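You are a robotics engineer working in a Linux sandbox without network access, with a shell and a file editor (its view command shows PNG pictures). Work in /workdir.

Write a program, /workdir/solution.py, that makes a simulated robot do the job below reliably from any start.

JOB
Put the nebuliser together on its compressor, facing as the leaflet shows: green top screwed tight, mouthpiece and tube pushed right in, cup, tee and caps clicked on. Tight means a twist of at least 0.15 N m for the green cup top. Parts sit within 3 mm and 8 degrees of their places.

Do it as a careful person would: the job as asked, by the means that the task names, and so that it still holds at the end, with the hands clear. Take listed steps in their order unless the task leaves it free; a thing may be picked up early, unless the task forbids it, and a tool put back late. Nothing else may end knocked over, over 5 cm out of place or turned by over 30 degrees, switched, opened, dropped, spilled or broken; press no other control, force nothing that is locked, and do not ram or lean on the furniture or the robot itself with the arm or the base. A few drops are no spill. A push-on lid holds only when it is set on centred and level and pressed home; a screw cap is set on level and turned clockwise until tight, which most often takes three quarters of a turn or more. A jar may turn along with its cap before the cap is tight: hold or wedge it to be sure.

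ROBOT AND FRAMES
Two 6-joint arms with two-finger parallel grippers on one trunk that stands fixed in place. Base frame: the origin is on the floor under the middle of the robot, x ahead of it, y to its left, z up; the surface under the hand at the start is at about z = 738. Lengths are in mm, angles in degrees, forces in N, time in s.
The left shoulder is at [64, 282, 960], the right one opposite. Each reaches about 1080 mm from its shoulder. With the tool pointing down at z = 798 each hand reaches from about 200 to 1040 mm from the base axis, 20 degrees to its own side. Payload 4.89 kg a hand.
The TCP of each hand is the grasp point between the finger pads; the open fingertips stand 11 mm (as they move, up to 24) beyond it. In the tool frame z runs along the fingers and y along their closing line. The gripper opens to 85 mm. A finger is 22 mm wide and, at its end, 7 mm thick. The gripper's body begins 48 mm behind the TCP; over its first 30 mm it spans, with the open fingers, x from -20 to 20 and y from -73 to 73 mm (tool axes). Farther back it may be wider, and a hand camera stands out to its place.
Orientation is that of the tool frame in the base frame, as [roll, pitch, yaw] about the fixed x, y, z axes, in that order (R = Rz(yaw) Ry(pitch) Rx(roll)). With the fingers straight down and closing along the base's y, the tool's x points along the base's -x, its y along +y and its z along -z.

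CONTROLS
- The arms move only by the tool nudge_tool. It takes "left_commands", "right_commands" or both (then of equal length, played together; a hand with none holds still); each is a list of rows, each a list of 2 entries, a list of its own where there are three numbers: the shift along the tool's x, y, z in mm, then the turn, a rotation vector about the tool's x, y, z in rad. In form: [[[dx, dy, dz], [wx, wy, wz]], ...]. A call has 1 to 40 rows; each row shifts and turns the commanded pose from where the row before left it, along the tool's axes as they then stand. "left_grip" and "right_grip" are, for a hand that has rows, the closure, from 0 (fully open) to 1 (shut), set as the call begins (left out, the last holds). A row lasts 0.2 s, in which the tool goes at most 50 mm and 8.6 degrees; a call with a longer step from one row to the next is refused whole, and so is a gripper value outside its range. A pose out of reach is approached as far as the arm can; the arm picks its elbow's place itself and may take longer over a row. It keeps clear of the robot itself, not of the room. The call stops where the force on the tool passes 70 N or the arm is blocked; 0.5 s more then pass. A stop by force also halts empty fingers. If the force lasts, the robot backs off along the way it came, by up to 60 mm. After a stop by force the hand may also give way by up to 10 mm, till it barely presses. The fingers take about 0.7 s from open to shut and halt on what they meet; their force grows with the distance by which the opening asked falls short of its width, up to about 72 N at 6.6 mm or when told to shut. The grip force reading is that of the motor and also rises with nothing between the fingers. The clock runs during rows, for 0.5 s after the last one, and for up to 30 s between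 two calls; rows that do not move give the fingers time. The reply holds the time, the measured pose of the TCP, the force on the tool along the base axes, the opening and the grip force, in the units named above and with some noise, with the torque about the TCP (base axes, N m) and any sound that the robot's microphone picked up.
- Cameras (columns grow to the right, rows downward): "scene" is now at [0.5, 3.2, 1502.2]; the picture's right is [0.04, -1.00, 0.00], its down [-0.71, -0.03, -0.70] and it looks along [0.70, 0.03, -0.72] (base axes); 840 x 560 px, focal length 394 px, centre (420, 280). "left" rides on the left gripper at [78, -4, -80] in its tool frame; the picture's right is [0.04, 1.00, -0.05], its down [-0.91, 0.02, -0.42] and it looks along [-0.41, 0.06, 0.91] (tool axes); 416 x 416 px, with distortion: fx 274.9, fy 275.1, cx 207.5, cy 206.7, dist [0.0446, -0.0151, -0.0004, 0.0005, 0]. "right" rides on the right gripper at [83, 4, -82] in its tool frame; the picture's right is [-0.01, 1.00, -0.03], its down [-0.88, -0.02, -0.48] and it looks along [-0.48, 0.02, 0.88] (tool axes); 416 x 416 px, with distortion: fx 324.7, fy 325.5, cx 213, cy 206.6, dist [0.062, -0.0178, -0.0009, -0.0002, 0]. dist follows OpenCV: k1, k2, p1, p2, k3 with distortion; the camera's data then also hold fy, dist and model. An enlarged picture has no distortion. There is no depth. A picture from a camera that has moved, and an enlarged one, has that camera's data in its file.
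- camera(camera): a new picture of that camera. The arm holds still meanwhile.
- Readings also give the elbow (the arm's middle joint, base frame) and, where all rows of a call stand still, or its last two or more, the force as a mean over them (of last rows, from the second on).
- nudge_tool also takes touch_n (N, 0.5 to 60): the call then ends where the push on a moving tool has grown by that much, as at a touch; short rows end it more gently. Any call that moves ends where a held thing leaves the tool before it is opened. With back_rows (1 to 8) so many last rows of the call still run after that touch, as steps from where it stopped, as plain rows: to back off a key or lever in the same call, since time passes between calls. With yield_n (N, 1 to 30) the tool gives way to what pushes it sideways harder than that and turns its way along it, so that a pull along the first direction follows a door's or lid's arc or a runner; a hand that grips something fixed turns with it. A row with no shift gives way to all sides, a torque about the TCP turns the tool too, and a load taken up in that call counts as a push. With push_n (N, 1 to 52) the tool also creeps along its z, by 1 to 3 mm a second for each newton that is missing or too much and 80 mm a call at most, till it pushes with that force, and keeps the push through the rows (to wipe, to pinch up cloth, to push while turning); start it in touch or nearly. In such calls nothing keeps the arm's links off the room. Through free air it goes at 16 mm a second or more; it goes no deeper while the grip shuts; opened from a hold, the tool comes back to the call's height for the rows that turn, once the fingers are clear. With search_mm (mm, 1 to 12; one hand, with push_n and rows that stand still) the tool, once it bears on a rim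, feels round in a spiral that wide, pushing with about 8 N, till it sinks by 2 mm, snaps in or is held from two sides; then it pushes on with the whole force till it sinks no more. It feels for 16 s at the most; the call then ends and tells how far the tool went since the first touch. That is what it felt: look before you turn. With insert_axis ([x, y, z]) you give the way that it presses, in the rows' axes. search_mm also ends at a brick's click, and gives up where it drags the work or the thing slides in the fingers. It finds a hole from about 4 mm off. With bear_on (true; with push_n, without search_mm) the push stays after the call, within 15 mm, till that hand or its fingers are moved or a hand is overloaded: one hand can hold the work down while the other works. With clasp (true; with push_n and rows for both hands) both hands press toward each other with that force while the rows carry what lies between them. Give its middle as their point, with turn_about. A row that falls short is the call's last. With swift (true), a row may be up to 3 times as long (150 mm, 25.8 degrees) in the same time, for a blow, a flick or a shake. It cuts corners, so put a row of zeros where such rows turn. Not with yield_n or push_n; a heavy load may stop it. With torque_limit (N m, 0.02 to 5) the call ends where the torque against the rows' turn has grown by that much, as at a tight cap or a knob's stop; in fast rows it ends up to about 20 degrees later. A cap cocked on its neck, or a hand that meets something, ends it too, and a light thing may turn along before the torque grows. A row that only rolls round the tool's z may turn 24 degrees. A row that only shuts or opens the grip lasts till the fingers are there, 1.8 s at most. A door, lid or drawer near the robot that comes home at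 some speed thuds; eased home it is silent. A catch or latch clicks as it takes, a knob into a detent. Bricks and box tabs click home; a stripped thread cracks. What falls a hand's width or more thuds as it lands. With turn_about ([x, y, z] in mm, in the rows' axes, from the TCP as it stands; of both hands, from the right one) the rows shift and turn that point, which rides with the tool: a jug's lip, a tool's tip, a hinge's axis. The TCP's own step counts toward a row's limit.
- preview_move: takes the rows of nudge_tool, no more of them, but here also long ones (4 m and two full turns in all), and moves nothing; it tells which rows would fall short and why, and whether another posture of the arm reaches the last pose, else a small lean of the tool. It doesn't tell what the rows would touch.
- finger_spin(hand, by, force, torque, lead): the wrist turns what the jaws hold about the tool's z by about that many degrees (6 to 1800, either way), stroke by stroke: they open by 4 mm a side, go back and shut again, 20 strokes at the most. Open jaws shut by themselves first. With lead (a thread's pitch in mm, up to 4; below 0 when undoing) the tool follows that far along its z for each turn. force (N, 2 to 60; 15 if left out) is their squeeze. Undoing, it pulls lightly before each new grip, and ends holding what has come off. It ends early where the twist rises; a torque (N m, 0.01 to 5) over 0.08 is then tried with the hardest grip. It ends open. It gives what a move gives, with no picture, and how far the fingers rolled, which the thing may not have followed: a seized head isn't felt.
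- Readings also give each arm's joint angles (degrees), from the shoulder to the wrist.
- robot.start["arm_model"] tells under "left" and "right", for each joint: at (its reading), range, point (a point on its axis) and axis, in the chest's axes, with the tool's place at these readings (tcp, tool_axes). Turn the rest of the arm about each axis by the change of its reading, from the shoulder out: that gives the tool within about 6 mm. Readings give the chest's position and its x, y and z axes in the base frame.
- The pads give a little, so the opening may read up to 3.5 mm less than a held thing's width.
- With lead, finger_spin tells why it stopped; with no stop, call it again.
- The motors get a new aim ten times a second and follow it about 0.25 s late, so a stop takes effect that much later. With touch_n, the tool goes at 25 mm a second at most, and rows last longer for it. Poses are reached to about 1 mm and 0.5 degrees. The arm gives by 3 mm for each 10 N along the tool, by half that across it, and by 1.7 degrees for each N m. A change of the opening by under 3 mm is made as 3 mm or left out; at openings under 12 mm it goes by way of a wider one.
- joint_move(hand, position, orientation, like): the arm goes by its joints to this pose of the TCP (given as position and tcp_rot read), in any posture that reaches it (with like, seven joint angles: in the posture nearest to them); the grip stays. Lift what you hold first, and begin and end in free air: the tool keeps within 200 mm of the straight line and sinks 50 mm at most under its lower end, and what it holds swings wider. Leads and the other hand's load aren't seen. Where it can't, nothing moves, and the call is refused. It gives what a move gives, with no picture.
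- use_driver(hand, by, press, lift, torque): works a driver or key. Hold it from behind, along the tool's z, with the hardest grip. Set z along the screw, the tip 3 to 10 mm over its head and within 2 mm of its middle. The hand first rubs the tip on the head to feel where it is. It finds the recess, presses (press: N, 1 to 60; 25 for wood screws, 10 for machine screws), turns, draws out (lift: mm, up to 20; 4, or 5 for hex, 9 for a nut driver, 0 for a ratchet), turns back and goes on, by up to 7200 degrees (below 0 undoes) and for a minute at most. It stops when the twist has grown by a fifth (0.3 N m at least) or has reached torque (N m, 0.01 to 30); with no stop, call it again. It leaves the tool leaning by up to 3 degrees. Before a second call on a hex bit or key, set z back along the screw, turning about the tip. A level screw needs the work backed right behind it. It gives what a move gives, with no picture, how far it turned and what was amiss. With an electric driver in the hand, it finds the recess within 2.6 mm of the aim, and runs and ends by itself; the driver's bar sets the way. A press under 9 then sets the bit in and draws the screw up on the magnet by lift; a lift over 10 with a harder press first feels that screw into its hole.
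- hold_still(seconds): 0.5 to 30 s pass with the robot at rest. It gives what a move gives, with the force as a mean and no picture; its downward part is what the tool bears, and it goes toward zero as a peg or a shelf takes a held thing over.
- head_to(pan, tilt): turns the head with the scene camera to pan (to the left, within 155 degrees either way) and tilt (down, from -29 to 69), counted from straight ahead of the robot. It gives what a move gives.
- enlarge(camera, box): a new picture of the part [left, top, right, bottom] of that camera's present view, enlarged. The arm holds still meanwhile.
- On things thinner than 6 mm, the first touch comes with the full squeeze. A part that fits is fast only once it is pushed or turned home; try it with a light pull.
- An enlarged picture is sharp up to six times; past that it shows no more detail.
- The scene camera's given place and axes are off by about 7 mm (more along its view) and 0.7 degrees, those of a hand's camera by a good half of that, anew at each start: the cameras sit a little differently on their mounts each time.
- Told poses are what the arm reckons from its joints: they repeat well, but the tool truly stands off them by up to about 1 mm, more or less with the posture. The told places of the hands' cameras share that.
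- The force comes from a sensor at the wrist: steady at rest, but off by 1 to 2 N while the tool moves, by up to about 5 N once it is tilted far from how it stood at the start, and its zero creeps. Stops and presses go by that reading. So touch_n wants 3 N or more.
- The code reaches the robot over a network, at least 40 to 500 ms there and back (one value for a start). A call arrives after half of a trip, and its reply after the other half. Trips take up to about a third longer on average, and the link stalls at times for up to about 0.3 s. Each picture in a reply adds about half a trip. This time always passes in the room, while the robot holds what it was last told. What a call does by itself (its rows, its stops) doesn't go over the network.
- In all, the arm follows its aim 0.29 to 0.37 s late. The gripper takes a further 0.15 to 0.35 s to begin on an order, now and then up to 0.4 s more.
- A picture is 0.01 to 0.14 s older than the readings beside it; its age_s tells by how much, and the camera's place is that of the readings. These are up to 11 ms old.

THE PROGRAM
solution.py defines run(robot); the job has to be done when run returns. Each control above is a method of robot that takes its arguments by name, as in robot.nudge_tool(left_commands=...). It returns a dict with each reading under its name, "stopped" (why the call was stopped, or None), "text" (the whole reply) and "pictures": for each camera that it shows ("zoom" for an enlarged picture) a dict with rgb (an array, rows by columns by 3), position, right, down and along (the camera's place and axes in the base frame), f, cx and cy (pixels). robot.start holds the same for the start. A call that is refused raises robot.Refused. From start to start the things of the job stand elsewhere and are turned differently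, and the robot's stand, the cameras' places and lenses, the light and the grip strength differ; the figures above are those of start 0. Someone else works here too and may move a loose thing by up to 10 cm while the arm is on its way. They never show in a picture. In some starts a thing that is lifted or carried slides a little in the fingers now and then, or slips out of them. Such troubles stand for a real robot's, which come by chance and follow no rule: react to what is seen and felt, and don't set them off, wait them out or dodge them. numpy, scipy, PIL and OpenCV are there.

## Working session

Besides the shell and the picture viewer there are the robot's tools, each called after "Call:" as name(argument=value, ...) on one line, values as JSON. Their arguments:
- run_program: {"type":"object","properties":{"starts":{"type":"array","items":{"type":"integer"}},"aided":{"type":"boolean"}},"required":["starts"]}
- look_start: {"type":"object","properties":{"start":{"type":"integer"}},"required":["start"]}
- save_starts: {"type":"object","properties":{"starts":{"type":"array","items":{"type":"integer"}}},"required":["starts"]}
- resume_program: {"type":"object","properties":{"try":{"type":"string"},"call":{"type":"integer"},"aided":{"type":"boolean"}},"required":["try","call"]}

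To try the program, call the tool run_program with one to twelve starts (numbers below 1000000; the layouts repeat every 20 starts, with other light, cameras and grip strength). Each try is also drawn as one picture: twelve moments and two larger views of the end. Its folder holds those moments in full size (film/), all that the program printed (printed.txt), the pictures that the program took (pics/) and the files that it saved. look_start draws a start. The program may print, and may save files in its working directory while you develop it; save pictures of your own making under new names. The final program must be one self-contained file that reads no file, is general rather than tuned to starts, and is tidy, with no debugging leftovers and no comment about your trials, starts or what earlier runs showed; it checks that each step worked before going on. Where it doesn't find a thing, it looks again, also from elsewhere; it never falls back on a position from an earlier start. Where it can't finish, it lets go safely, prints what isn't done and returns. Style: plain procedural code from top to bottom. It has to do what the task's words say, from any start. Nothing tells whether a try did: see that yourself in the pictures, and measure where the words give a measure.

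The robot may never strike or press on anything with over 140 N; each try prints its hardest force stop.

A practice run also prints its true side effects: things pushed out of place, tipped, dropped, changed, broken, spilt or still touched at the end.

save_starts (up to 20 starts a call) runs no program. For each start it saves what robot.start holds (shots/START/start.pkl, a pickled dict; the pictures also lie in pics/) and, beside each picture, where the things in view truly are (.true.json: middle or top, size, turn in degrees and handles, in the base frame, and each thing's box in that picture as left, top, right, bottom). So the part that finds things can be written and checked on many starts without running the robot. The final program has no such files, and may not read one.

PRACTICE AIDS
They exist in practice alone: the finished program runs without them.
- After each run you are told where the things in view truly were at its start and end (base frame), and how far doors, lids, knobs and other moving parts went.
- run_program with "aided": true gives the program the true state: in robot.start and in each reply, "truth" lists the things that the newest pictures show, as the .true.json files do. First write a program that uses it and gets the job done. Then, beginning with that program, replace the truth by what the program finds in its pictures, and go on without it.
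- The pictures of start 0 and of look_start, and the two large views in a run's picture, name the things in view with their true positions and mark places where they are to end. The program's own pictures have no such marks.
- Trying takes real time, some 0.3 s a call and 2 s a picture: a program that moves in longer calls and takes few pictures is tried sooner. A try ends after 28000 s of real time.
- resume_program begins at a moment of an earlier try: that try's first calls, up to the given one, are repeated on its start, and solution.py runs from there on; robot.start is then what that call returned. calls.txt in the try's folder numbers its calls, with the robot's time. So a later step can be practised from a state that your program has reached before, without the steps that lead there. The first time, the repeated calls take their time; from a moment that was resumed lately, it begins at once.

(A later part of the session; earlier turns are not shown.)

```bash
cd /workdir; cat dev/p0_head.py dev/p1_arm.py
```

```text
"""Put the nebuliser together on its compressor, in the leaflet's order.

The head's camera finds the things roughly, and the hands' cameras measure them by fitting their shapes to edges.
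Each part is then turned the right way up, put on by feel and looked at; a step that fails is tried again after
a new look round. run, at the end of the file, holds the order of the work.

Lengths are in mm and angles in degrees. A pose is a pair (position, rotation matrix).
"""
from contextlib import suppress
from itertools import product

import cv2
import numpy as np
from scipy import ndimage
from scipy.spatial.transform import Rotation

HANDS = ('left', 'right')
SIDE = {'left': 1, 'right': -1}
OTHER = {'left': 'right', 'right': 'left'}
EX, EY, UP = np.eye(3)
FULL_GAP = 85.2

# The steps in order. For each part: the height of its seat over the compressor's top, how far it slides on,
# and how much of that way may be left when a light push is stopped.
SEATS = {'filter': (0, 9.4, 2.5), 'cover': (0, 20.4, 3.5), 'cup': (8.4, 11.4, 3.5), 'baffle': (25.6, 31.4, 2.5),
         'top': (48.2, 22, 6), 'tee': (69, 17.1, 3.5), 'cap': (119.7, 8.8, 3.5),
         'mouthpiece': (100.6, 17.5, 12), 'tube': (100.6, 17.5, 12)}
SIDEWAYS = {'mouthpiece': -1, 'tube': 1}  # which way they point along the compressor
CLICKING = ('cover', 'cup', 'tee', 'cap')
FACING = ('cover', 'tee', 'mouthpiece')  # the others may sit turned any way
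TIGHT = 0.45  # N m
FIRM = 57  # N, the hardest push for a click or a fit

# How a part may be held: closing line (None for any across its axis), width, and the ends of the line to cover.
HOLDS = {'filter': [(None, 17.6, UP, UP * 19.3)], 'cover': [(None, 32.2, UP * 3, UP * 23)],
         'cup': [(None, 39, UP * 12.4, UP * 44)], 'baffle': [(None, 13.2, UP * 20, UP * 42.7)],
         'top': [(None, 46.6, UP * 0, UP * 12.9)], 'cap': [(None, 22.4, UP * 0, UP * 12.6)],
         'tee': [(EY, 28.6, UP * 3, UP * 25), (EX, 62.2, UP * 19, UP * 44), (UP, 58.3, [-7, 0, 29], [7, 0, 29])],
         'mouthpiece': [(EX, 27.4, UP * 22, UP * 54), (None, 26.4, UP * 18, UP * 29)],
         'tube': [(None, 26, UP * 24, UP * 84)]}
SUNK = {'filter': 9.4, 'baffle': 31.4}  # how much of a seated part the fingers can't get at

# Sections (height, radius) of the round parts at scale 1, from the end that goes on first.
SECTIONS = {
    'filter': [(0, 0), (0, 7.7), (1.1, 8.8), (19.3, 8.8), (20.4, 7.7), (20.4, 0)],
    'cover': [(0, 13.2), (0, 16.1), (23.2, 16.1), (24.2, 15.1), (24.2, 0), (21, 0), (21, 13.2)],
    'cup': [(0, 5.5), (0, 16.4), (12.4, 16.4), (12.4, 19.5), (48.6, 19.5), (48.6, 16.6), (16.2, 16.6),
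            (16.2, 3.9), (37.4, 3.9), (37.4, 0), (12, 0), (12, 5.5)],
    'baffle': [(0, 4.4), (0, 11.6), (2.2, 11.6), (2.2, 7.15), (22.6, 7.15), (22.6, 6.6), (42.7, 6.6),
               (44.6, 4.7), (44.6, 0), (22, 0), (22, 4.4)],
    'top': [(0, 20), (0, 23.3), (12.9, 23.3), (12.9, 15.4), (20.7, 15.4), (20.7, 10.7), (37.2, 10.7),
            (37.9, 10), (37.9, 8.2), (9.5, 8.2), (9.5, 20)],
    'tee': [(0, 13), (0, 14.4), (17.6, 14.4), (17.6, 13.6), (24, 13.4), (24, 0), (17, 0), (17, 11), (2, 11)],
    'cap': [(0, 8.3), (0, 11.2), (11.3, 11.2), (12.6, 9.9), (12.6, 0), (9, 0), (9, 8.3)],
    'mouthpiece': [(0, 8.6), (0, 9.9), (0.8, 10.7), (17.6, 10.7), (17.6, 13.2), (29.5, 13.2), (48, 14.2),
                   (66.3, 13.6), (66.3, 11.9), (29.5, 8.6)],
    'tube': [(0, 8.8), (0, 9.9), (0.8, 10.7), (17.4, 10.7), (17.4, 13.2), (31.1, 13.2), (31.1, 12.9),
             (105, 12.9), (105, 13.2), (116.8, 13.2), (116.8, 11.5)],
}
TEE_PEG = [(41, 0), (41, 10.7), (49.5, 10.7), (49.5, 7.8), (57.3, 7.8), (58.3, 6.8), (58.3, 0)]
TEE_PIPE = [(-31.1, 13), (-31.1, 14.15), (31.1, 14.15), (31.1, 13), (29, 11), (-29, 11)]
TEE_PIPE_HEIGHT = 31.6
PIPE_WIDTH = 28.3
SQUEEZED = {'filter': (0.9, 0.9, 1)}  # how soft parts shrink in the fingers
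CUP_MARKS = (21.3, 26.3, 31.3)
BILL = ([29.5, 48, 66.3], [1, 0.62, 0.45])  # how the mouthpiece flattens along its length

# The compressor's origin is on its top under the air spigot, with x toward the filter's end.
SPIGOT = [(0, 0), (0, 18.4), (7.8, 18.4), (7.8, 4.7), (18.8, 4.7), (19.8, 3.7), (19.8, 0)]
SOCKET = [(0, 9.2), (0, 12.5), (9.4, 12.5), (9.4, 10.4), (8.2, 9.2)]
SOCKET_AT = np.array([84.75, 39.0, 0])
CASE_MIDDLE = np.array([26.0, 13.0, -35.0])
CASE_HALF = np.array([92.6, 63.4, 35.0])
RACK_HALF = np.array([73.0, 53.5, 1.5])
RACK_PEGS = [(-29.5, 46), (-29.5, 14.5), (34.5, 46), (34.5, 14.5), (-20.3, -13.5), (-20.3, -44.5)]
RACK_HEIGHT = 16.6
RACK_BAR = (np.array([-58.5, -29, 6]), np.array([3.2, 10, 6]))

# Level rectangles (middle, half size) that show as edges: vents, slots, and the rack's plate and bar.
FRAMES = {'compressor': [((-42.5 + 7.8 * i, 48.75, 0), (1.4, 12.65, 0)) for i in range(8)],
          'cover': [((0, y, 24.2), (7.9, 0.8, 0)) for y in (-4.9, 0, 4.9)],
          'rack': [(UP * 2 * RACK_HALF, RACK_HALF), (RACK_BAR[0] + UP * RACK_BAR[1], RACK_BAR[1])]}

# Colours against the table's, as logarithms: brightness, red over green, blue over green.
COLOURS = {'cap': (0.1, 0.45, -0.53), 'top': (-0.43, -0.45, -0.34), 'baffle': (-0.43, -0.33, 0.35),
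           'tube': (0.05, -0.22, 0.19), 'filter': (0.2, 0.06, -0.25), 'tee': (0.55, 0.05, -0.055),
           'mouthpiece': (0.58, 0.05, -0.055), 'cup': (0.45, -0.02, -0.015), 'cover': (0.15, 0.01, 0),
           'rack': (0.4, -0.1, -0.13)}
# How far each part may be tipped about its x axis when it lies loose, and how far some may then be rolled.
RESTING = {'filter': (0, 90), 'cover': (0, 90, 180), 'cup': (0, 90, 180), 'baffle': (0, 97, 180),
           'top': (0, 90, 117, 180), 'tee': (0, 91, 101, 180), 'cap': (0, 90, 180),
           'mouthpiece': (0, 78, 90, 101, 110), 'tube': (0, 82, 90, 98, 180)}
ROLLED = {'tee': (90,), 'mouthpiece': (45, 90, 135)}

LEVEL = [0.01, 0.01, 1e4, 1e4, 1e4, 0.01]  # for fits in which a thing may only slide and turn on its level
PINCHED = [0.1, 1, 30, 3, 3, 1]  # likewise, in the tool's axes, for a thing that the fingers have just closed on
SLID = [0.1, 30, 0.3, 30, 2, 30]  # and for one that has slid between them
SEATED = [30, 30, 0.01, 30, 30, 0.01]  # and, in its own axes, for one that is on its seat
FINE = (1.5, 1, 0.7, 0.5, 0.35)  # how far from its edges a fit looks, round by round
COARSE = (6, 6, 5, 4, 3, 2) + FINE
CELL = 2.0
GRID = np.stack(np.meshgrid(np.arange(200, 1302, CELL), np.arange(-900, 900, CELL), 0, indexing='ij'), -1)[:, :, 0]

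job = {}  # all that is known about the robot and the things at the moment


class Setback(Exception):
    """A step didn't work as meant."""


# ---------------------------------------------------------------- geometry

def norm(v):
    return np.linalg.norm(v, axis=-1)


def unit(v):
    return v / (norm(v)[..., None] + 1e-12)


def rotation(vector):
    return Rotation.from_rotvec(vector).as_matrix()


def turn(axis, degrees):
    return rotation(np.asarray(axis) * np.radians(degrees))


def rotvec(R):
    return Rotation.from_matrix(R).as_rotvec()


def angle(a, b):
    return np.degrees(np.arctan2(norm(np.cross(a, b)), np.dot(a, b)))


def swing(a, b):
    """The shortest rotation that takes direction a to direction b."""
    axis = np.cross(a, b)
    return turn(unit(axis if norm(axis) > 1e-6 else np.cross(a, [0.6, 0.8, 0])), angle(a, b))


def compose(a, b):
    return a[0] + a[1] @ b[0], a[1] @ b[1]


def inverse(a):
    return -a[1].T @ a[0], a[1].T


def shifted(pose, by):
    return pose[0] + by, pose[1]


def apart(a, b):
    """How far two poses are from each other, with a degree counting as a mm."""
    return norm(a[0] - b[0]) + np.degrees(norm(rotvec(a[1].T @ b[1])))


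def tool_axes(along, closing):
    z = unit(along)
    y = unit(closing - z * (closing @ z))
    return np.array([np.cross(y, z), y, z]).T


def pointing_down(yaw=0.0, lean=0.0):
    """Fingers down, then leant to point forward, then turned about the vertical."""
    return turn(UP, yaw) @ turn(EY, -lean) @ np.diag([-1.0, 1, -1])


def block(middle, axes, half, radius=0.0):
    """A box, with its edges along z rounded outward by radius."""
    return np.asarray(middle, float), axes, np.asarray(half, float), radius


def grown(solids, by):
    return [(middle, axes, half + by, radius) for middle, axes, half, radius in solids]


def block_distance(solid, points):
    middle, axes, half, radius = solid
    q = np.abs((points - middle) @ axes) - half
    side = norm(np.maximum(q[..., :2], 0)) + np.minimum(q[..., :2].max(-1), 0) - radius
    return np.hypot(np.maximum(side, 0), np.maximum(q[..., 2], 0)) + np.minimum(np.maximum(side, q[..., 2]), 0)


# ---------------------------------------------------------------- the arms and what is in their way

def call(control, **arguments):
    """Use a control, keep its readings, and listen for parts that click on or pop off."""
    reply = getattr(job['robot'], control)(**arguments)
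    job['clicks due'] += ('pop' in reply['text']) - ('snap' in reply['text'])
    if 'left_position' in reply:
        job['readings'] = reply
    return reply


def reading(hand, name):
    return np.array(job['readings'][f'{hand}_{name}'], float)


def tool_pose(hand):
    return reading(hand, 'position'), Rotation.from_euler('xyz', reading(hand, 'tcp_rot'), degrees=True).as_matrix()


def arm_lengths(hand):
    model = job['robot'].start['arm_model'][hand]
    p, axis = np.array(model['point']), np.array(model['axis'])
    return {'base': p[0] + job['robot'].start['chest position'], 'offset': (p[5] - p[0]) @ axis[1],
            'upper': norm(np.cross(p[3] - p[1], axis[1])), 'fore': norm(p[4] - p[3]),
            'wrist': abs((p[6] - p[5]) @ axis[5]), 'tool': abs((model['tcp'] - p[5]) @ axis[6]),
            'range': np.array(model['range'])[[0, 1, 3, 4, 5, 6]]}


def posture(hand, pose):
    """Joint angles and the links as balls (x, y, z, radius) for a tool pose; None if out of reach."""
    arm, side, (P, R) = job['arm'][hand], SIDE[hand], pose
    z = R[:, 2]
    wrist = P - z * arm['tool']
    w = wrist - arm['base']
    if np.hypot(w[0], w[1]) < abs(arm['offset']) + 60:
        return None
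    heading = np.arctan2(w[1], w[0]) - np.arcsin(arm['offset'] / np.hypot(w[0], w[1]))
    ahead = np.array([np.cos(heading), np.sin(heading), 0])
    across = np.array([-ahead[1], ahead[0], 0])
    pitch = np.arctan2(-z @ ahead, -z[2])
    link = np.cos(pitch) * ahead - np.sin(pitch) * UP
    out, up = (w - arm['wrist'] * link) @ np.array([ahead, UP]).T
    cosine = (out ** 2 + up ** 2 - arm['upper'] ** 2 - arm['fore'] ** 2) / (2 * arm['upper'] * arm['fore'])
    if abs(cosine) > 0.975 or abs(z @ across) > 0.94:
        return None
    bend = np.arccos(cosine)
    lift = np.arctan2(out, up) - np.arctan2(arm['fore'] * np.sin(bend), arm['upper'] + arm['fore'] * cosine)
    angles = np.degrees([-side * heading, lift, bend, lift + bend - pitch, np.pi / 2 + np.arcsin(side * z @ across),
                         -side * np.arctan2(link @ R[:, 1], -link @ R[:, 0])])
    if np.any(angles < arm['range'][:, 0] + 6) or np.any(angles > arm['range'][:, 1] - 8):
        return None
    elbow = arm['base'] + arm['upper'] * (np.sin(lift) * ahead + np.cos(lift) * UP)
    fore_end = arm['base'] + out * ahead + up * UP
    balls = [(*(elbow + (fore_end - elbow) * t), 58) for t in np.linspace(0, 1, 7)]
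    balls += [(*(fore_end + across * arm['offset'] * t), 55) for t in (-0.2, 0.5, 1)]
    balls += [(*(wrist - link * (arm['wrist'] + 30)), 52), (*wrist, 55), (*(wrist - z * 30), 52)]
    return angles, np.array(balls)


def tip_reach(gap):
    """How far the fingertips stand beyond the TCP at this opening."""
    return np.interp(gap, [0, 25, 47, 65, 85], [24, 23.7, 21.7, 18, 11])


def hand_balls(pose, gap):
    """The gripper and its camera as balls."""
    half, tip = gap / 2, tip_reach(gap)
    finger = [(x, half + 3.5, tip - 3.6, 3.8) for x in (-7.5, 0, 7.5)]
    finger += [(x, half + 7, tip - back, 7.3) for x in (-4.5, 4.5) for back in (11, 19, 27, 35)]
    finger += [(0, half + 12, tip - 47, 14), (0, half + 23, tip - 50, 13), (0, half / 2 + 42, tip / 2 - 63, 17),
               (0, half / 2 + 12, -52, 19), (0, half / 4 + 50, -82, 17)]
    body = [(0, 0, -70, 22), (0, 24, -88, 22), (0, -24, -88, 22), (80, 0, -100, 25), (55, 2, -122, 15),
            (-42, 0, -100, 20)] + [(0, 0, z, 42) for z in (-130, -160, -190)]
    balls = np.vstack([finger, np.array(finger) * [1, -1, 1, 1], body])
    return np.c_[balls[:, :3] @ pose[1].T + pose[0], balls[:, 3]]


def size_of(name):
    """Length and greatest radius of a part."""
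    return np.max(SECTIONS[name] + (TEE_PEG if name == 'tee' else []), axis=0) * job['scale']


def middle_of(name, pose):
    return pose[0] + pose[1][:, 2] * size_of(name)[0] / 2


def blocks_of(name, pose):
    P, R = pose
    s = job['scale']
    if name == 'compressor':
        return [block(P + R @ CASE_MIDDLE * s, R, CASE_HALF * s - [8, 8, 0], 8),
                block(P + R @ [-41, -42, -14] * s, R, np.array([11, 30, 23]) * s),
                block(P + UP * 4 * s, R, [0, 0, 4 * s], 18.5 * s), block(P + UP * 10 * s, R, [0, 0, 10 * s], 5 * s),
                block(P + R @ SOCKET_AT * s, R, [0, 0, 9.5 * s], 12.5 * s)]
    if name == 'rack':
        pieces = [(UP * RACK_HALF, RACK_HALF), RACK_BAR]
        pieces += [((x, y, RACK_HEIGHT / 2), (3, 1.6, RACK_HEIGHT / 2)) for x, y in RACK_PEGS]
        return [block(P + R @ middle * s, R, np.array(half) * s) for middle, half in pieces]
    barrels = np.array([(12.9, 23.3), (20.7, 15.4), (37.9, 10.7)]) * s if name == 'top' else [size_of(name)]
    solids = [block(P + R[:, 2] * length / 2, R, [0, 0, length / 2], radius) for length, radius in barrels]
    if name == 'tee':
        solids.append(block(P + R[:, 2] * TEE_PIPE_HEIGHT * s, R[:, [1, 2, 0]], [0, 0, 31.1 * s], 14.2 * s))
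    return solids


def obstacles(but=()):
    things = [b for name, pose in job['poses'].items() if name not in but for b in blocks_of(name, pose)]
    return things + [b for name, b in job['room'].items() if name not in but]


def load_balls(hand, pose):
    if not job['held'][hand]:
        return np.zeros((0, 4))
    name, in_hand = job['held'][hand]
    return np.array([(*(middle + axes[:, 2] * t * max(half[2] - 0.6 * radius, 0)), radius * 1.1)
                     for middle, axes, half, radius in blocks_of(name, compose(pose, in_hand))
                     for t in np.linspace(-1, 1, 5)])


def arm_balls(hand, pose, gap):
    found = posture(hand, pose)
    return None if found is None else np.vstack([hand_balls(pose, gap), found[1]])


def whole_arm(hand):
    """An arm as it stands, with what it holds."""
    pose, gap = job['aim'][hand], reading(hand, 'finger_gap')
    balls = arm_balls(hand, pose, gap)
    return np.vstack([hand_balls(pose, gap) if balls is None else balls, load_balls(hand, pose)])


def ball_gap(a, b):
    return (norm(a[:, None, :3] - b[None, :, :3]) - a[:, None, 3] - b[None, :, 3]).min()


def room_left(points, solids):
    """The distance of each point from the nearest of the blocks."""
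    middle, axes, half, radius = map(np.array, zip(*solids))
    return block_distance((middle[:, None], axes, half[:, None], radius[:, None]), points).min(0)


def clearance(hand, pose, gap=None, but=(), loaded=False):
    """Least distance of the arm in this pose from the room, the things and the other arm."""
    balls = arm_balls(hand, pose, reading(hand, 'finger_gap') if gap is None else gap)
    if balls is None:
        return -999.0
    balls[:, 3] += np.clip(balls[:, 3] - 10, 0, 45) * 0.3
    over_table = (balls[:, 2] - balls[:, 3])[balls[:, 3] > 10].min() - job['table']
    if loaded:
        balls = np.vstack([balls, load_balls(hand, pose)])
    return min(over_table, (room_left(balls[:, :3], obstacles(but)) - balls[:, 3]).min(),
               ball_gap(balls, whole_arm(OTHER[hand])) - 10)


# ---------------------------------------------------------------- moving

def commands(hand, poses):
    steps = [compose(inverse(a), b) for a, b in zip([job['aim'][hand]] + poses, poses)]
    return {f'{hand}_commands': [[P.tolist(), rotvec(R).tolist()] for P, R in steps]}


def send(hand, poses, **options):
    """Take the tool through poses, a row each."""
    while poses:
        batch, poses = poses[:40], poses[40:]
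        reply = call('nudge_tool', **commands(hand, batch), **options)
        job['aim'][hand] = batch[-1]
        astray = norm(reading(hand, 'wrist_force')) < 7 and apart(job['aim'][hand], tool_pose(hand)) > 8
        if reply['stopped'] or 'push_n' in options or astray:
            job['aim'][hand] = tool_pose(hand)
        if 'left the tool' in (reply['stopped'] or ''):
            if job['held'][hand]:
                name, job['held'][hand] = job['held'][hand][0], None
                raise Setback(f'the {name} slipped out of the fingers')
            poses = batch[np.argmin([apart(pose, job['aim'][hand]) for pose in batch]):] + poses
        elif reply['stopped']:
            break
    return reply


def line(a, b, step=45.0, degrees=7.5):
    w = rotvec(b[1] @ a[1].T)
    n = int(max(norm(b[0] - a[0]) / step, np.degrees(norm(w)) / degrees)) + 1
    return [(a[0] + (b[0] - a[0]) * t, rotation(w * t) @ a[1]) for t in np.arange(1, n + 1) / n]


def glide(hand, pose, step=20.0, **options):
    return send(hand, line(job['aim'][hand], pose, step), **options)


def shift(hand, by, step=20.0, **options):
    return glide(hand, shifted(job['aim'][hand], by), step, **options)


def stay(hand, rows=2, **options):
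    return send(hand, [job['aim'][hand]] * rows, **options)


def set_gap(hand, gap):
    return stay(hand, 1, **{f'{hand}_grip': float(np.clip(1 - gap / FULL_GAP, 0, 1))})


def settle(hand, pose, within=0.45):
    """Go straight to a pose and trim what the joints' friction leaves over."""
    glide(hand, pose)
    for _ in range(4):
        P, R = tool_pose(hand)
        w = rotvec(pose[1] @ R.T)
        if norm(pose[0] - P) < within and norm(w) < 0.008:
            break
        glide(hand, (job['aim'][hand][0] + (pose[0] - P) * 0.7, rotation(w * 0.5) @ job['aim'][hand][1]))


def backed(pose, by):
    return shifted(pose, -pose[1][:, 2] * by)


def tare(hand):
    stay(hand, 3)
    job['tare'][hand] = reading(hand, 'wrist_force'), reading(hand, 'wrist_torque')


def felt(hand):
    return reading(hand, 'wrist_force') - job['tare'][hand][0]


def give(hand, force):
    """How far the arm gives under a force."""
    z = job['aim'][hand][1][:, 2]
    return 0.16 * force + 0.2 * z * (force @ z)


def hold_against():
    """Bring a bracing hand back along the compressor to where it took hold, bearing down a little."""
    for hand, place in job['bracing'].items():
        way = job['poses']['compressor'][1][:, 0]
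        for _ in range(3):
            off, force = (place - tool_pose(hand)[0]) @ way, felt(hand)
            if abs(off) > 0.6:
                aside = force - way * (force @ way) - 4 * UP
                shift(hand, give(hand, way * np.clip(7 * off, -8, 8) + 0.4 * aside))


def ease(hand):
    """Give way till the tool hardly presses; against a bracing hand, only as fast as that can follow."""
    for _ in range(16 if job['bracing'] else 8):
        force = felt(hand)
        if norm(force) < 2.5:
            break
        shift(hand, give(hand, force * min(8 / norm(force), 1) if job['bracing'] else force), 4)
        hold_against()
    job['aim'][hand] = tool_pose(hand)


def advance(hand, goal, way, most, beyond):
    """Push toward a pose in small steps, yielding sideways, up to a force or a click; gives how far short it ends."""
    due = job['clicks due']
    for _ in range(60):
        to_go, force = goal[0] - tool_pose(hand)[0], felt(hand)
        short, thrust = to_go @ way, -force @ way
        if short < -beyond or thrust > most or job['clicks due'] < due:
            break
        aside = force + way * thrust
        trim = 0.08 * aside if norm(aside) > 2 else 0.4 * (to_go - way * short)
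        shift(hand, way * (2.5 if 10 < thrust < most - 10 and not job['bracing'] else 1.5) + trim)
        hold_against()
    return short


def leg(hand, a, b):
    """A straight way between two poses, with the roll going the way round that the wrist allows."""
    ends = [posture(hand, pose) for pose in (a, b)]
    if None in ends:
        return None if ends[1] is None else line(a, b)
    tilt = rotvec(swing(a[1][:, 2], b[1][:, 2]))
    roll = np.degrees(rotvec((rotation(tilt) @ a[1]).T @ b[1])[2])
    by_joints = SIDE[hand] * ((ends[1][0][0] - ends[0][0][0]) - (ends[1][0][5] - ends[0][0][5]))
    roll += 360 * np.round((by_joints - roll) / 360)
    step = 30 if job['held'][hand] else 45
    n = int(max(norm(b[0] - a[0]) / step, np.hypot(np.degrees(norm(tilt)), roll) / 8)) + 1
    return [(a[0] + (b[0] - a[0]) * t, rotation(tilt * t) @ a[1] @ turn(UP, roll * t)) for t in np.arange(1, n + 1) / n]


def ways_out(hand, pose):
    """Poses by which the hand may leave a pose or come to it: above it, behind it, or toward the arm's own side."""
    rises = np.unique(np.maximum(job['table'] + np.arange(60, 350, 70) - pose[0][2], 0))
    return ([shifted(pose, UP * rise) for rise in rises]
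            + [backed(pose, 150), shifted(pose, EY * SIDE[hand] * 150 + UP * 50)])


def in_reach(hand, poses):
    every = len(poses) // 40 + 1
    return 'fall short' not in call('preview_move', **commands(hand, poses[::-every][::-1]))['text']


def route(hand, goal):
    """The shortest clear way to a pose: straight, or by detours at its ends, or round by the arm's resting place."""
    here = job['aim'][hand]
    ends = [(pose[0], min(clearance(hand, pose, loaded=True) - 3, 10)) for pose in (here, goal)]
    ways = [[here, goal]] + [[here, out, *via, back, goal] for via in ([], [resting_pose(hand)])
                             for out in ways_out(hand, here) for back in ways_out(hand, goal)]
    for way in sorted(ways, key=lambda way: norm(np.diff([P for P, _ in way], axis=0)).sum() + len(way)):
        legs = [leg(hand, a, b) for a, b in zip(way, way[1:])]
        if None in legs:
            continue
        poses = [pose for part in legs for pose in part]
        if all(clearance(hand, pose, loaded=True) > min(min(c + 0.1 * norm((pose[0] - P)[:2]) for P, c in ends), 25)
               for pose in poses) and in_reach(hand, poses):
            return poses
    return None


def travel(hand, goal):
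    for _ in range(3):
        poses = route(hand, goal)
        if poses is None:
            raise Setback(f'no clear way for the {hand} hand')
        reply = send(hand, poses)
        if reply['stopped']:
            raise Setback(f"the {hand} hand was stopped: {reply['stopped']}")
        if norm(tool_pose(hand)[0] - goal[0]) < 4.5:
            return
        job['aim'][hand] = tool_pose(hand)
    raise Setback(f'the {hand} hand fell short')


def resting_pose(hand):
    return np.array([400.0, 300 * SIDE[hand] - 30, job['table'] + 420]), pointing_down()


def rest(hand):
    """Draw an arm back, after the other one has made room if it is in the way."""
    other = OTHER[hand]
    if apart(job['aim'][hand], resting_pose(hand)) > 20:
        if not job['held'][other] and not route(hand, resting_pose(hand)):
            travel(other, shifted(resting_pose(other), UP * 130 + EY * SIDE[other] * 40))
        travel(hand, resting_pose(hand))
```

```bash
cd /workdir; cat dev/p5_run.py
```

```text
# ---------------------------------------------------------------- the job

def begin(robot):
    job.clear()
    job.update({'robot': robot, 'readings': robot.start, 'scale': 1.0, 'table': 738.0, 'measured': False,
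                'in place': False, 'clicks due': 0, 'bracing': {}, 'failed': [], 'trying': [], 'fussy': True,
                'poses': {}, 'done': [], 'held': dict.fromkeys(HANDS), 'tare': {}, 'table colour': {},
                'camera error': {camera: np.zeros(6) for camera in HANDS + ('scene',)}})
    job['table top'] = block(EX * 600, np.eye(3), [200, 350, 2000])
    job['room'] = {'table': block(UP * (job['table'] - 50), np.eye(3), [1500, 1500, 50])}
    job['shapes'] = {name: make_shape(name) for name in [*SEATS, 'compressor', 'rack']}
    job['shapes']['built'] = job['shapes']['compressor']
    job['arm'] = {hand: arm_lengths(hand) for hand in HANDS}
    job['aim'] = {hand: tool_pose(hand) for hand in HANDS}
    job['lens'] = {camera: as_shot(camera, picture) for camera, picture in robot.start['pictures'].items()}
    job['mount'] = {hand: compose(inverse(tool_pose(hand)), job['lens'][hand]['told']) for hand in HANDS}


def survey():
    """Empty the hands and see where everything is."""
    for hand in HANDS:
        if job['held'][hand]:
            put_aside(hand)
    scene = overview()
    if not job['measured']:
        find_room(scene)
        measure_compressor(scene)
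        scene = overview()
        correct_head(scene)
        find_room(scene)
        if 'leaflet' in job['room']:
            middle, axes, half, _ = job['room']['leaflet']
            find_leaflet(wide_view(middle - axes[:, 2] * half[2] - EX * 40))
        find_rack(scene)
        job['measured'] = True
    elif not job['in place']:
        follow_compressor(find_compressor(scene))
    take_stock(scene)


def put_on(name):
    """Put a part on, or finish that if it is already on its seat."""
    if name not in job['poses']:
        raise Setback(f'the {name} is not found')
    again = started(name)
    if again and name != 'top' and name not in SIDEWAYS:
        press(name)
    else:
        hand = take_seated(name) if again else bring(name)
        if name in SIDEWAYS:
            push_in(hand, again)
        else:
            slide_on(hand)
        if name == 'top':
            screw(hand)
        let_go(hand)
        if job['clicks due'] > 0:
            press('cap' if name in SIDEWAYS else name)
    inspect(name)
    if name == 'cover':
        square_up(name)
    if job['fussy'] and job['clicks due'] > 0:
        raise Setback('no click was heard')
    job['done'].append(name)
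    job['shapes']['built'] = make_shape('compressor', job['done'])


def persevere(step):
    """Try a step, after a new look round whenever it fails and less fussily in the end; tells if it worked."""
    job['failed'], job['clicks due'] = [], int(step in CLICKING)
    for attempt in range(8):
        job['trying'], job['fussy'] = [], attempt < 3
        try:
            if attempt or not job['measured']:
                survey()
            if step in SEATS:
                put_on(step)
            else:
                retighten()
            return True
        except (Setback, job['robot'].Refused) as setback:
            print(f'{step}: {setback}')
            job['failed'] += job['trying']
    return False


def run(robot):
    begin(robot)
    call('head_to', pan=0, tilt=48)
    steps = [*SEATS, 'last check of the top']
    while steps and persevere(steps[0]):
        steps.pop(0)
    for hand in HANDS:
        with suppress(Setback, robot.Refused):
            if job['held'][hand]:
                put_aside(hand)
        with suppress(Setback, robot.Refused):
            rest(hand)
    print('Not done: ' + ', '.join(steps) if steps else 'The nebuliser is put together.')
```

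```bash
cd /workdir; cat dev/p4_hand.py
```

```text
# ---------------------------------------------------------------- choosing a grip

def lean_of(R):
    return angle(R[:, 2], -UP)


def strain(hand, pose):
    """How awkward a pose is for an arm."""
    away = (pose[0] - job['arm'][hand]['base']) * [1, 1, 0]
    return 0.2 * lean_of(pose[1]) + 0.015 * angle(pose[1][:, 1], np.cross(UP, away)) + 0.01 * norm(away)


def grips(name):
    """Ways to close the fingers on a part as it lies: the tool's axes, the width and the points to cover."""
    P, R = job['poses'][name]
    for closing, width, a, b in HOLDS[name]:
        stretch = P + np.linspace(a, b, 25) @ R.T * job['scale']
        across = unit(np.cross(R[:, 2], UP + EX * 0.01)) if closing is None else R @ closing
        for y, roll, lean in product((across, -across), range(-90, 90, 15) if closing is None else [0],
                                     (0, 6, -6, 12, -12, 24, -24, 36, -36, 44, -44, 52, -52, 60, -60)):
            T = turn(R[:, 2], roll) @ turn(y, lean) @ tool_axes(y * y[2] - UP, y)
            if lean_of(T) < 62 and abs(T[2, 1]) < 0.55:
                yield T, width * job['scale'], stretch


def bites(T, width, stretch, floors):
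    """Places for the fingertips that stay above the floors (normal, level), with their merit, the best first."""
    length, along, z = norm(stretch[-1] - stretch[0]), unit(stretch[-1] - stretch[0]), T[:, 2]
    middle = stretch.mean(0)
    stations = np.arange(-(length // 6) - 1, length // 6 + 2) * 3
    tips = (middle + stations[:, None, None] * along + np.array([[7.5], [5], [2.5]]) * z).reshape(-1, 3)
    for up, level in floors:
        lacking = level + 1.8 + 11 * abs(T[:, 0] @ up) + (width / 2 + 12) * abs(T[:, 1] @ up) - tips @ up
        tips -= z * np.maximum(lacking, 0)[:, None] / max(-z @ up, 0.1)
    q = (stretch - tips[:, None]) @ T
    inset = np.minimum(14 - np.abs(q[..., 0]), np.minimum(-q[..., 2], 37 + q[..., 2]))
    hold = np.clip(inset / 6, 0, 1).mean(1) * length
    merits = 10 * np.log(np.clip(hold, 0.1, min(0.7 * length, 22))) - 0.1 * norm(tips - middle)
    distinct = {tuple(np.round(tips[i])): (merits[i], tips[i]) for i in np.argsort(-merits) if hold[i] > 1.2}
    return list(distinct.values())


def room_for(hand, name, pose, gap, but=()):
    """The clearance of the hand at a part and on its ways in and out, as far as it matters."""
    room = 8
    for there in (pose, backed(pose, 20), backed(pose, 50), shifted(pose, UP * 25), shifted(pose, UP * 60)):
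        room = min(room, clearance(hand, there, gap, (name, 'table') + but))
        if room < 1:
            break
    return room


def braces(hand, name):
    """Grasps on the end of the tee's pipe that is opposite a part's seat, easiest first, with the room they need."""
    out, width = seat_of(name)[1][:, 2], PIPE_WIDTH * job['scale']
    point, across = on_compressor(-27 * SIDEWAYS[name], 0, SEATS[name][0]), np.cross(out, UP)
    found = []
    for roll, (lean, side) in product((0, 20, -20, 40, -40, 60, -60),
                                      ((0, -1), (15, -1), (30, -1), (45, -1), (60, -1), (60, 1), (75, 1))):
        T = turn(out, roll) @ turn(across, lean) @ tool_axes(-UP, across * side)
        grasp = backed((point, T), tip_reach(width) - 7)
        if all(clearance(hand, backed(grasp, back), width + 10, (name,)) > 2 for back in (0, 25, 50)):
            balls = arm_balls(hand, grasp, width + 10)
            way_in = [balls[balls[:, 3] > 15] + np.r_[(UP + 3 * SIDE[hand] * EY) * rise - T[:, 2] * 50, 0]
                      for rise in (0, 25, 50)]
            found.append((grasp, np.vstack([balls] + way_in)))
    return sorted(found, key=lambda option: strain(hand, option[0]))


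def plan(name, goals, seating):
    """The best way (hand, grasp, width, goal) to take a part to one of the poses that goals(tool axes) gives."""
    pose = job['poses'][name]
    points, options = points_of(name, pose), []
    most_lean = 62 if not seating else 2 if name == 'top' else 26
    under = tuple(part for part in job['done'] if seating and name not in SIDEWAYS and
                  norm((seat_of(part)[0] - seat_of(name)[0])[:2]) < 5)
    for T, width, stretch in grips(name):
        ends = [(goal, (goal[0], goal[1] @ pose[1].T @ T)) for goal in goals(T)]
        ends = [(goal, tool) for goal, tool in ends if lean_of(tool[1]) < most_lean]
        if not ends:
            continue
        up = pose[1] @ ends[0][0][1][2]
        floors = [(UP, points[:, 2].min())]
        if not seating or name not in SIDEWAYS:
            floors.append((up, (points @ up).min() + (SUNK.get(name, 0) * job['scale'] if seating else -0.5)))
        places = bites(T, width, stretch, floors)[:30 if name in SIDEWAYS else 2]
        for hand in HANDS:
            easiest = sorted(ends, key=lambda end: strain(hand, end[1]))[:12]
            cost = strain(hand, (pose[0], T)) + strain(hand, easiest[0][1])
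            cost += 3 * sum(side == hand and norm(rotvec(axes.T @ pose[1].T @ T)) < 0.7 for side, axes in job['failed'])
            options += [(merit - cost, hand, backed((tip, T), tip_reach(width)), width, easiest)
                        for merit, tip in places]
    helpers = {hand: braces(OTHER[hand], name) for hand in HANDS if seating and name in SIDEWAYS}
    best, best_merit = None, -np.inf
    for merit, hand, grasp, width, ends in sorted(options, key=lambda option: -option[0]):
        if merit <= best_merit:
            break
        room = room_for(hand, name, grasp, width + 10)
        merit -= 1.5 * (8 - room)
        for goal, _ in ends if room >= 1 and merit > best_merit else []:
            tool = compose(goal, compose(inverse(pose), grasp))
            hover = shifted(tool, goal[1][:, 2] * 40 * seating + UP * 60)
            if posture(hand, hover) and room_for(hand, name, tool, width + 10, under) >= 1:
                between = max([0] + [ball_gap(balls, arm_balls(hand, tool, width + 10))
                                     for _, balls in helpers[hand]]) if helpers else 50
                if between > 20 and merit - 0.3 * max(50 - between, 0) > best_merit:
                    best, best_merit = (hand, grasp, width, goal), merit - 0.3 * max(50 - between, 0)
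                break
    return best


def free_spot(name, near):
    """A roomy place on the table that both hands reach well."""
    spots = GRID[::10, ::10].reshape(-1, 3) + UP * job['table']
    room = np.minimum(room_left(spots + UP * 10, obstacles((name, 'table'))), 130) + np.minimum(on_table(spots), 170)
    return spots[np.argmax(room - 0.3 * norm(spots[:, :2] - [540, np.clip(near[1], -150, 150)]))]


def laid_down(name, R, T, tip, spot):
    """Poses on spot for a part now turned R in a tool turned T, with its axis tip degrees from upright."""
    heading = unit((R[:, 2] + 0.01 * R[2, 2] * T[:, 2]) * [1, 1, 0] + EX * 1e-6)
    R = swing(R[:, 2], UP * np.cos(np.radians(tip)) + heading * np.sin(np.radians(tip))) @ R
    P = set_on(name, R, spot)[0] - spot
    return [compose((spot, turn(UP, yaw)), (P, R)) for yaw in range(0, 360, 30)]


def resting_tip(name, R):
    """The angle from upright at which a part that is turned about so rests on the table."""
    tip = min(RESTING[name], key=lambda tip: abs(tip - angle(R[:, 2], UP)))
    if name in SIDEWAYS and tip % 180:
        return 101 if name == 'mouthpiece' and abs(R[2, 0]) < 0.35 else 90
    return tip


def plan_seating(name):
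    P, R = seat_of(name)
    seats = [(P, R @ turn(UP, a)) for a in range(0, 360, 180 if name in FACING else 15)]
    return plan(name, lambda T: seats, True)


def plan_righting(name):
    """A way to put a part on a free spot, up to a quarter turn nearer to how it is to sit."""
    P, R = job['poses'][name]
    spot, tip = free_spot(name, P), resting_tip(name, R)
    if tip == {'mouthpiece': 101, 'tube': 90}.get(name, 0):
        return None
    if name == 'mouthpiece':
        flat = [set_on(name, turn(UP, yaw) @ turn(EX, 101) @ turn(UP, roll), spot)
                for yaw in range(0, 360, 30) for roll in (0, 180)]
        way = plan(name, lambda T: flat, False)
        if way or tip == 0:
            return way
    return plan(name, lambda T: laid_down(name, R, T, 0 if 0 < tip < 110 else 90, spot), False)


def plan_fetching(name):
    """A way to put a part on a free spot as it lies, turned so that the work on it can go on from there."""
    P, R = job['poses'][name]
    goals = []
    for goal in laid_down(name, R, pointing_down(), resting_tip(name, R), free_spot(name, P)):
        job['poses'][name] = goal
        if plan_seating(name) or plan_righting(name):
            goals.append(goal)
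    job['poses'][name] = P, R
    way = plan(name, lambda T: goals, False)
    if not way:
        raise Setback(f'no hand can get at the {name}')
    return way


# ---------------------------------------------------------------- handling

def part_view(hand, name, pose):
    length, radius = size_of(name)
    return close_up(hand, middle_of(name, pose), np.hypot(length, 2 * radius) + 30)


def close_on(hand, name, grasp, width):
    """Feel the way in from just behind a grasp, and close the fingers there."""
    tare(hand)
    glide(hand, backed(grasp, 2), 5, touch_n=5)
    if norm(felt(hand)) < 5 and norm(tool_pose(hand)[0] - grasp[0]) < 7:
        settle(hand, grasp)
        set_gap(hand, width - (9 if name in SIDEWAYS or name == 'tee' else 5.5))
        if -4 < reading(hand, 'finger_gap') - width < 2.5:
            return
        set_gap(hand, width + 10)
    glide(hand, backed(grasp, 50))
    raise Setback(f'the fingers got no hold of the {name}')


def take(name, hand, grasp, width):
    """Take hold of a part, and measure how it sits in the fingers."""
    job['trying'] = [(hand, job['poses'][name][1].T @ grasp[1])]
    rest(OTHER[hand])
    set_gap(hand, width + 10)
    travel(hand, backed(grasp, 50))
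    pose = job['poses'].pop(name)
    seen, share = fit(name, pose, [part_view(hand, name, pose)], FINE, LEVEL)
    if share < 0.45:
        raise Setback(f'the {name} is not where it was')
    close_on(hand, name, shifted(grasp, middle_of(name, seen) - middle_of(name, pose)), width)
    freedom = (LEVEL, np.eye(3)) if abs(pose[1][2, 2]) > 0.996 else (PINCHED, grasp[1])
    job['held'][hand] = name, compose(inverse(tool_pose(hand)), seen)
    seen, _ = fit(name, seen, [part_view(hand, name, seen)], FINE, *freedom)
    job['held'][hand] = name, compose(inverse(tool_pose(hand)), seen)


def has_slid(hand):
    """Whether the held part has shifted much in the fingers. Its place in them is taken anew if another fits better."""
    name, in_hand = job['held'][hand]
    shots = [part_view(hand, name, compose(tool_pose(hand), in_hand))]
    tool = tool_pose(hand)
    pose = compose(tool, in_hand)
    seen, share = pose, fit(name, pose, shots, FINE[-1:])[1]
    for spreads, firm in ((FINE, PINCHED), (COARSE, SLID)):
        other, better = fit(name, pose, shots, spreads, firm, tool[1])
        if better > share + 0.1:
            seen, share = other, better
    job['held'][hand] = name, compose(inverse(tool), seen)
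    return share < 0.5 or apart(pose, seen) > 4.5


def tool_for(hand, goal):
    return compose(goal, inverse(job['held'][hand][1]))


def let_go(hand):
    ease(hand)
    if job['held'][hand]:
        name, in_hand = job['held'][hand]
        job['poses'][name], job['held'][hand] = compose(tool_pose(hand), in_hand), None
    set_gap(hand, reading(hand, 'finger_gap') + 11)
    glide(hand, backed(job['aim'][hand], 50), 12)


def set_down(hand, goal):
    """Set the held part on the table by touch, and see how it has come to rest."""
    name = job['held'][hand][0]
    travel(hand, shifted(tool_for(hand, goal), UP * 35))
    has_slid(hand)
    glide(hand, shifted(tool_for(hand, goal), UP * 14), 4)
    tare(hand)
    advance(hand, tool_for(hand, goal), -UP, 2.5, 5)
    let_go(hand)
    if not examine(name, foot_of(name, goal), 15):
        del job['poses'][name]
        raise Setback(f'the {name} did not stay where it was put')


def put_aside(hand):
    name, in_hand = job['held'][hand]
    P, R = compose(tool_pose(hand), in_hand)
    if on_seat(name, (P, R)):
        return let_go(hand)
    with suppress(Setback):
        rest(OTHER[hand])
    goals = laid_down(name, R, tool_pose(hand)[1], resting_tip(name, R), free_spot(name, P))
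    set_down(hand, max(goals, key=lambda goal: 5 * room_for(hand, name, tool_for(hand, goal), None)
                       - strain(hand, tool_for(hand, goal))))


def hold_before(hand, before, away):
    """Carry the held part near to its seat, and see that it is still held as it was."""
    name = job['held'][hand][0]
    travel(hand, shifted(tool_for(hand, compose(seat_of(name), before)), away))
    if has_slid(hand) and job['fussy']:
        raise Setback(f'the {name} slid in the fingers')


def bring(name):
    """Get a part into a hand, over the table if it has to be turned, and hold it just before its seat."""
    for _ in range(5):
        for hand in HANDS:
            rest(hand)
        way = plan_seating(name)
        hand, grasp, width, goal = way or plan_righting(name) or plan_fetching(name)
        take(name, hand, grasp, width)
        shift(hand, UP * 40, 10)
        if way:
            break
        set_down(hand, goal)
    else:
        raise Setback(f'the {name} could not be turned the right way')
    before = UP * (SEATS[name][1] * job['scale'] + 5), seat_of(name)[1].T @ goal[1]
    hold_before(hand, before, goal[1][:, 2] * 12 + UP * 60 if name in SIDEWAYS else UP * 50)
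    if name in SIDEWAYS:
        follow_compressor([look_from(OTHER[hand], on_compressor(0, 0, 60), 220, 0, 10, 220)])
        hold_before(hand, before, goal[1][:, 2] * 12)
    else:
        follow_compressor([compressor_view(hand)])
    settle(hand, tool_for(hand, compose(seat_of(name), before)))
    tare(hand)
    return hand


def way_home(hand):
    """The tool's pose with the held part slid right home, and the direction of that."""
    name, in_hand = job['held'][hand]
    way = -seat_of(name)[1][:, 2]
    return shifted(tool_pose(hand), way * ((seat_of(name)[0] - compose(tool_pose(hand), in_hand)[0]) @ way)), way


def push(hand, most):
    """Push the held part toward its place, up to a force; gives how far short it ends."""
    return advance(hand, *way_home(hand), most, 5)


def feel_round(hand):
    """Feel for the opening with a part that has landed on its rim."""
    ease(hand)
    stay(hand, 5, push_n=12, search_mm=5, insert_axis=(way_home(hand)[1] @ job['aim'][hand][1]).tolist())


def withdraw(hand, start):
    """Give up on a part that won't go on, and draw it clear without letting go."""
    ease(hand)
    glide(hand, shifted(start, -15 * way_home(hand)[1]), 4)
    raise Setback(f"the {job['held'][hand][0]} did not slide onto its seat")


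def slide_on(hand):
    """Slide the held part down onto its seat with a light push."""
    start, left_over = job['aim'][hand], SEATS[job['held'][hand][0]][2] * job['scale']
    short = push(hand, 7)
    if short > left_over:
        short = push(hand, 14)
    if short > left_over:
        feel_round(hand)
        short = push(hand, 14)
    if short > left_over or short < -5:
        withdraw(hand, start)


def from_above(point, yaws, gap):
    """The hand and the pose, with fingers straight down at one of these yaws, that get most easily to a point."""
    poses = [(hand, (point + UP * tip_reach(gap), pointing_down(yaw))) for hand in HANDS for yaw in yaws]
    return max(poses, key=lambda option: min(clearance(*option, gap, tuple(job['poses'])), 10) - strain(*option)
               - 0.05 * norm(option[1][0] - job['aim'][option[0]][0]))


def press(name):
    """Press a part home with the fingertips, till it clicks if a click is due."""
    gap = 28 * job['scale'] if name == 'cup' else 2
    short = max(job['poses'][name][0][2] - seat_of(name)[0][2], 0)
    hand, home = from_above(seat_of(name)[0] + UP * size_of(name)[0], range(-90, 91, 30), gap)
    rest(OTHER[hand])
    travel(hand, backed(home, short + 30))
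    set_gap(hand, gap)
    settle(hand, backed(home, short + 3))
    tare(hand)
    advance(hand, home, -UP, FIRM if name in CLICKING or job['clicks due'] > 0 else 10, 6)
    ease(hand)
    shift(hand, UP * 40)


def take_seated(name):
    """Take hold of a part that is on its seat; gives the hand."""
    for hand in HANDS:
        rest(hand)
    way = plan(name, lambda T: [job['poses'][name]], True)
    if not way:
        raise Setback(f'no hand can get at the {name}')
    take(name, *way[:3])
    return way[0]


def square_up(name):
    """Turn a seated part, if it is askew, till it faces as the leaflet shows."""
    P, R = job['poses'][name]
    x, y, _ = R[:, 0] @ seat_of(name)[1]
    askew = (np.degrees(np.arctan2(y, x)) + 90) % 180 - 90
    if abs(askew) > 4:
        hand = take_seated(name)
        glide(hand, compose((P, turn(UP, -askew)), shifted(job['aim'][hand], -P)), torque_limit=0.25)
        let_go(hand)
        inspect(name)


def twist(hand):
    return (reading(hand, 'wrist_torque') - job['tare'][hand][1])[2]


def roll(hand, degrees, step, **options):
    P, R = job['aim'][hand]
    angles = np.linspace(0, degrees, int(abs(degrees) / step) + 1)[1:]
    return send(hand, [(P, R @ turn(UP, a)) for a in angles] + [(P, R @ turn(UP, degrees))] * 2, **options)


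def tighten(hand):
    """Twist clockwise by single degrees, till it is tight or the compressor turns along; tells if it is tight."""
    twists = [0, twist(hand)]
    while len(twists) < 13 and twists[-1] < TIGHT and not 0.3 < twists[-1] < max(twists[:-1]) + 0.01:
        roll(hand, 1, 1)
        twists.append(twist(hand))
    return max(twists) > 0.24


def screw(hand):
    """Turn the held top clockwise, stroke by stroke, till it is down and tight."""
    width = reading(hand, 'finger_gap')
    for _ in range(36):
        if -SIDE[hand] * reading(hand, 'joint angles')[6] > 90:
            ease(hand)
            set_gap(hand, width + 12)
            roll(hand, -180, 20)
            set_gap(hand, width - 6)
        if (roll(hand, 30, 2.5, push_n=7, torque_limit=0.2)['stopped'] or twist(hand) > 0.15) and tighten(hand):
            if way_home(hand)[0][0][2] > tool_pose(hand)[0][2] - 2.5:
                return
            roll(hand, -60, 6)
    let_go(hand)
    raise Setback('the top did not get tight')


def retighten():
    """Make sure that the top is still tight, by a twist of the tee, with which it turns."""
    width, (x, y, _) = PIPE_WIDTH * job['scale'], job['poses']['compressor'][1][:, 0]
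    yaw = np.degrees(np.arctan2(y, x))
    height = SEATS['tube'][0] - 7
    hand, grasp = from_above(on_compressor(0, 0, height), (yaw, yaw + 180), width)
    rest(OTHER[hand])
    set_gap(hand, width + 12)
    travel(hand, backed(grasp, 60))
    follow_compressor([compressor_view(hand)])
    close_on(hand, 'tee', (on_compressor(0, 0, height) + UP * tip_reach(width), grasp[1]), width)
    start, tight = job['aim'][hand], tighten(hand)
    if not tight:
        glide(hand, start)
    let_go(hand)
    if not tight or job['clicks due'] > 0:
        press('cap')
        raise Setback('the top or the tee has come loose')


def brace(hand, name):
    """Hold the tee, clear of the other hand, so that the compressor can't slide or tip when a part is pushed in."""
    width = PIPE_WIDTH * job['scale']
    other = arm_balls(OTHER[hand], way_home(OTHER[hand])[0], 40)
    set_gap(hand, width + 10)
    for grasp, balls in sorted(braces(hand, name), key=lambda option: -min(ball_gap(option[1], other), 42)):
        if ball_gap(balls, other) > 14 and route(hand, backed(grasp, 50)):
            travel(hand, backed(grasp, 50))
            return close_on(hand, 'tee', grasp, width)
    raise Setback('no hand can hold the tee')


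def push_in(hand, again):
    """Push the held part right into the tee while the other hand holds against it."""
    name, start = job['held'][hand][0], job['aim'][hand]
    brace(OTHER[hand], name)
    job['bracing'] = {OTHER[hand]: tool_pose(OTHER[hand])[0]}
    try:
        if push(hand, 22) > SEATS[name][2] * job['scale']:
            feel_round(hand)
        if (push(hand, 28) > 0.8 or again) and push(hand, FIRM - 5) > 8:
            withdraw(hand, start)
        ease(hand)
    finally:
        job['bracing'] = {}
        let_go(OTHER[hand])


def inspect(name):
    """See that a part sits in its place."""
    point = middle_of(name, seat_of(name))
    hand = min(HANDS, key=lambda hand: norm(job['aim'][hand][0] - point))
    shots = two_views(hand, point, 200, 10)
    follow_compressor(shots)
    (P, R), (home, axes) = job['poses'][name], seat_of(name)
    out = axes[:, 2]
    fits = [fit(name, (home + out * short, swing(R[:, 2], out) @ R), shots, firm=SEATED, axes=axes)
            for short in (0, (P - home) @ out)]
    loose, share = fit(name, (P, R), shots)
    pose, share = max(fits + [(loose, share - 0.1)], key=lambda result: result[1])
    if share < 0.4:
        del job['poses'][name]
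        raise Setback(f'the {name} is not seen on its seat')
    job['poses'][name] = straightened(name, pose)
    P, R = compose(inverse(seat_of(name)), pose)
    if P[2] > 1.8 or norm(middle_of(name, pose) - middle_of(name, seat_of(name))) > 2.7 or angle(R[:, 2], UP) > 6:
        raise Setback(f'the {name} is not right home')
```

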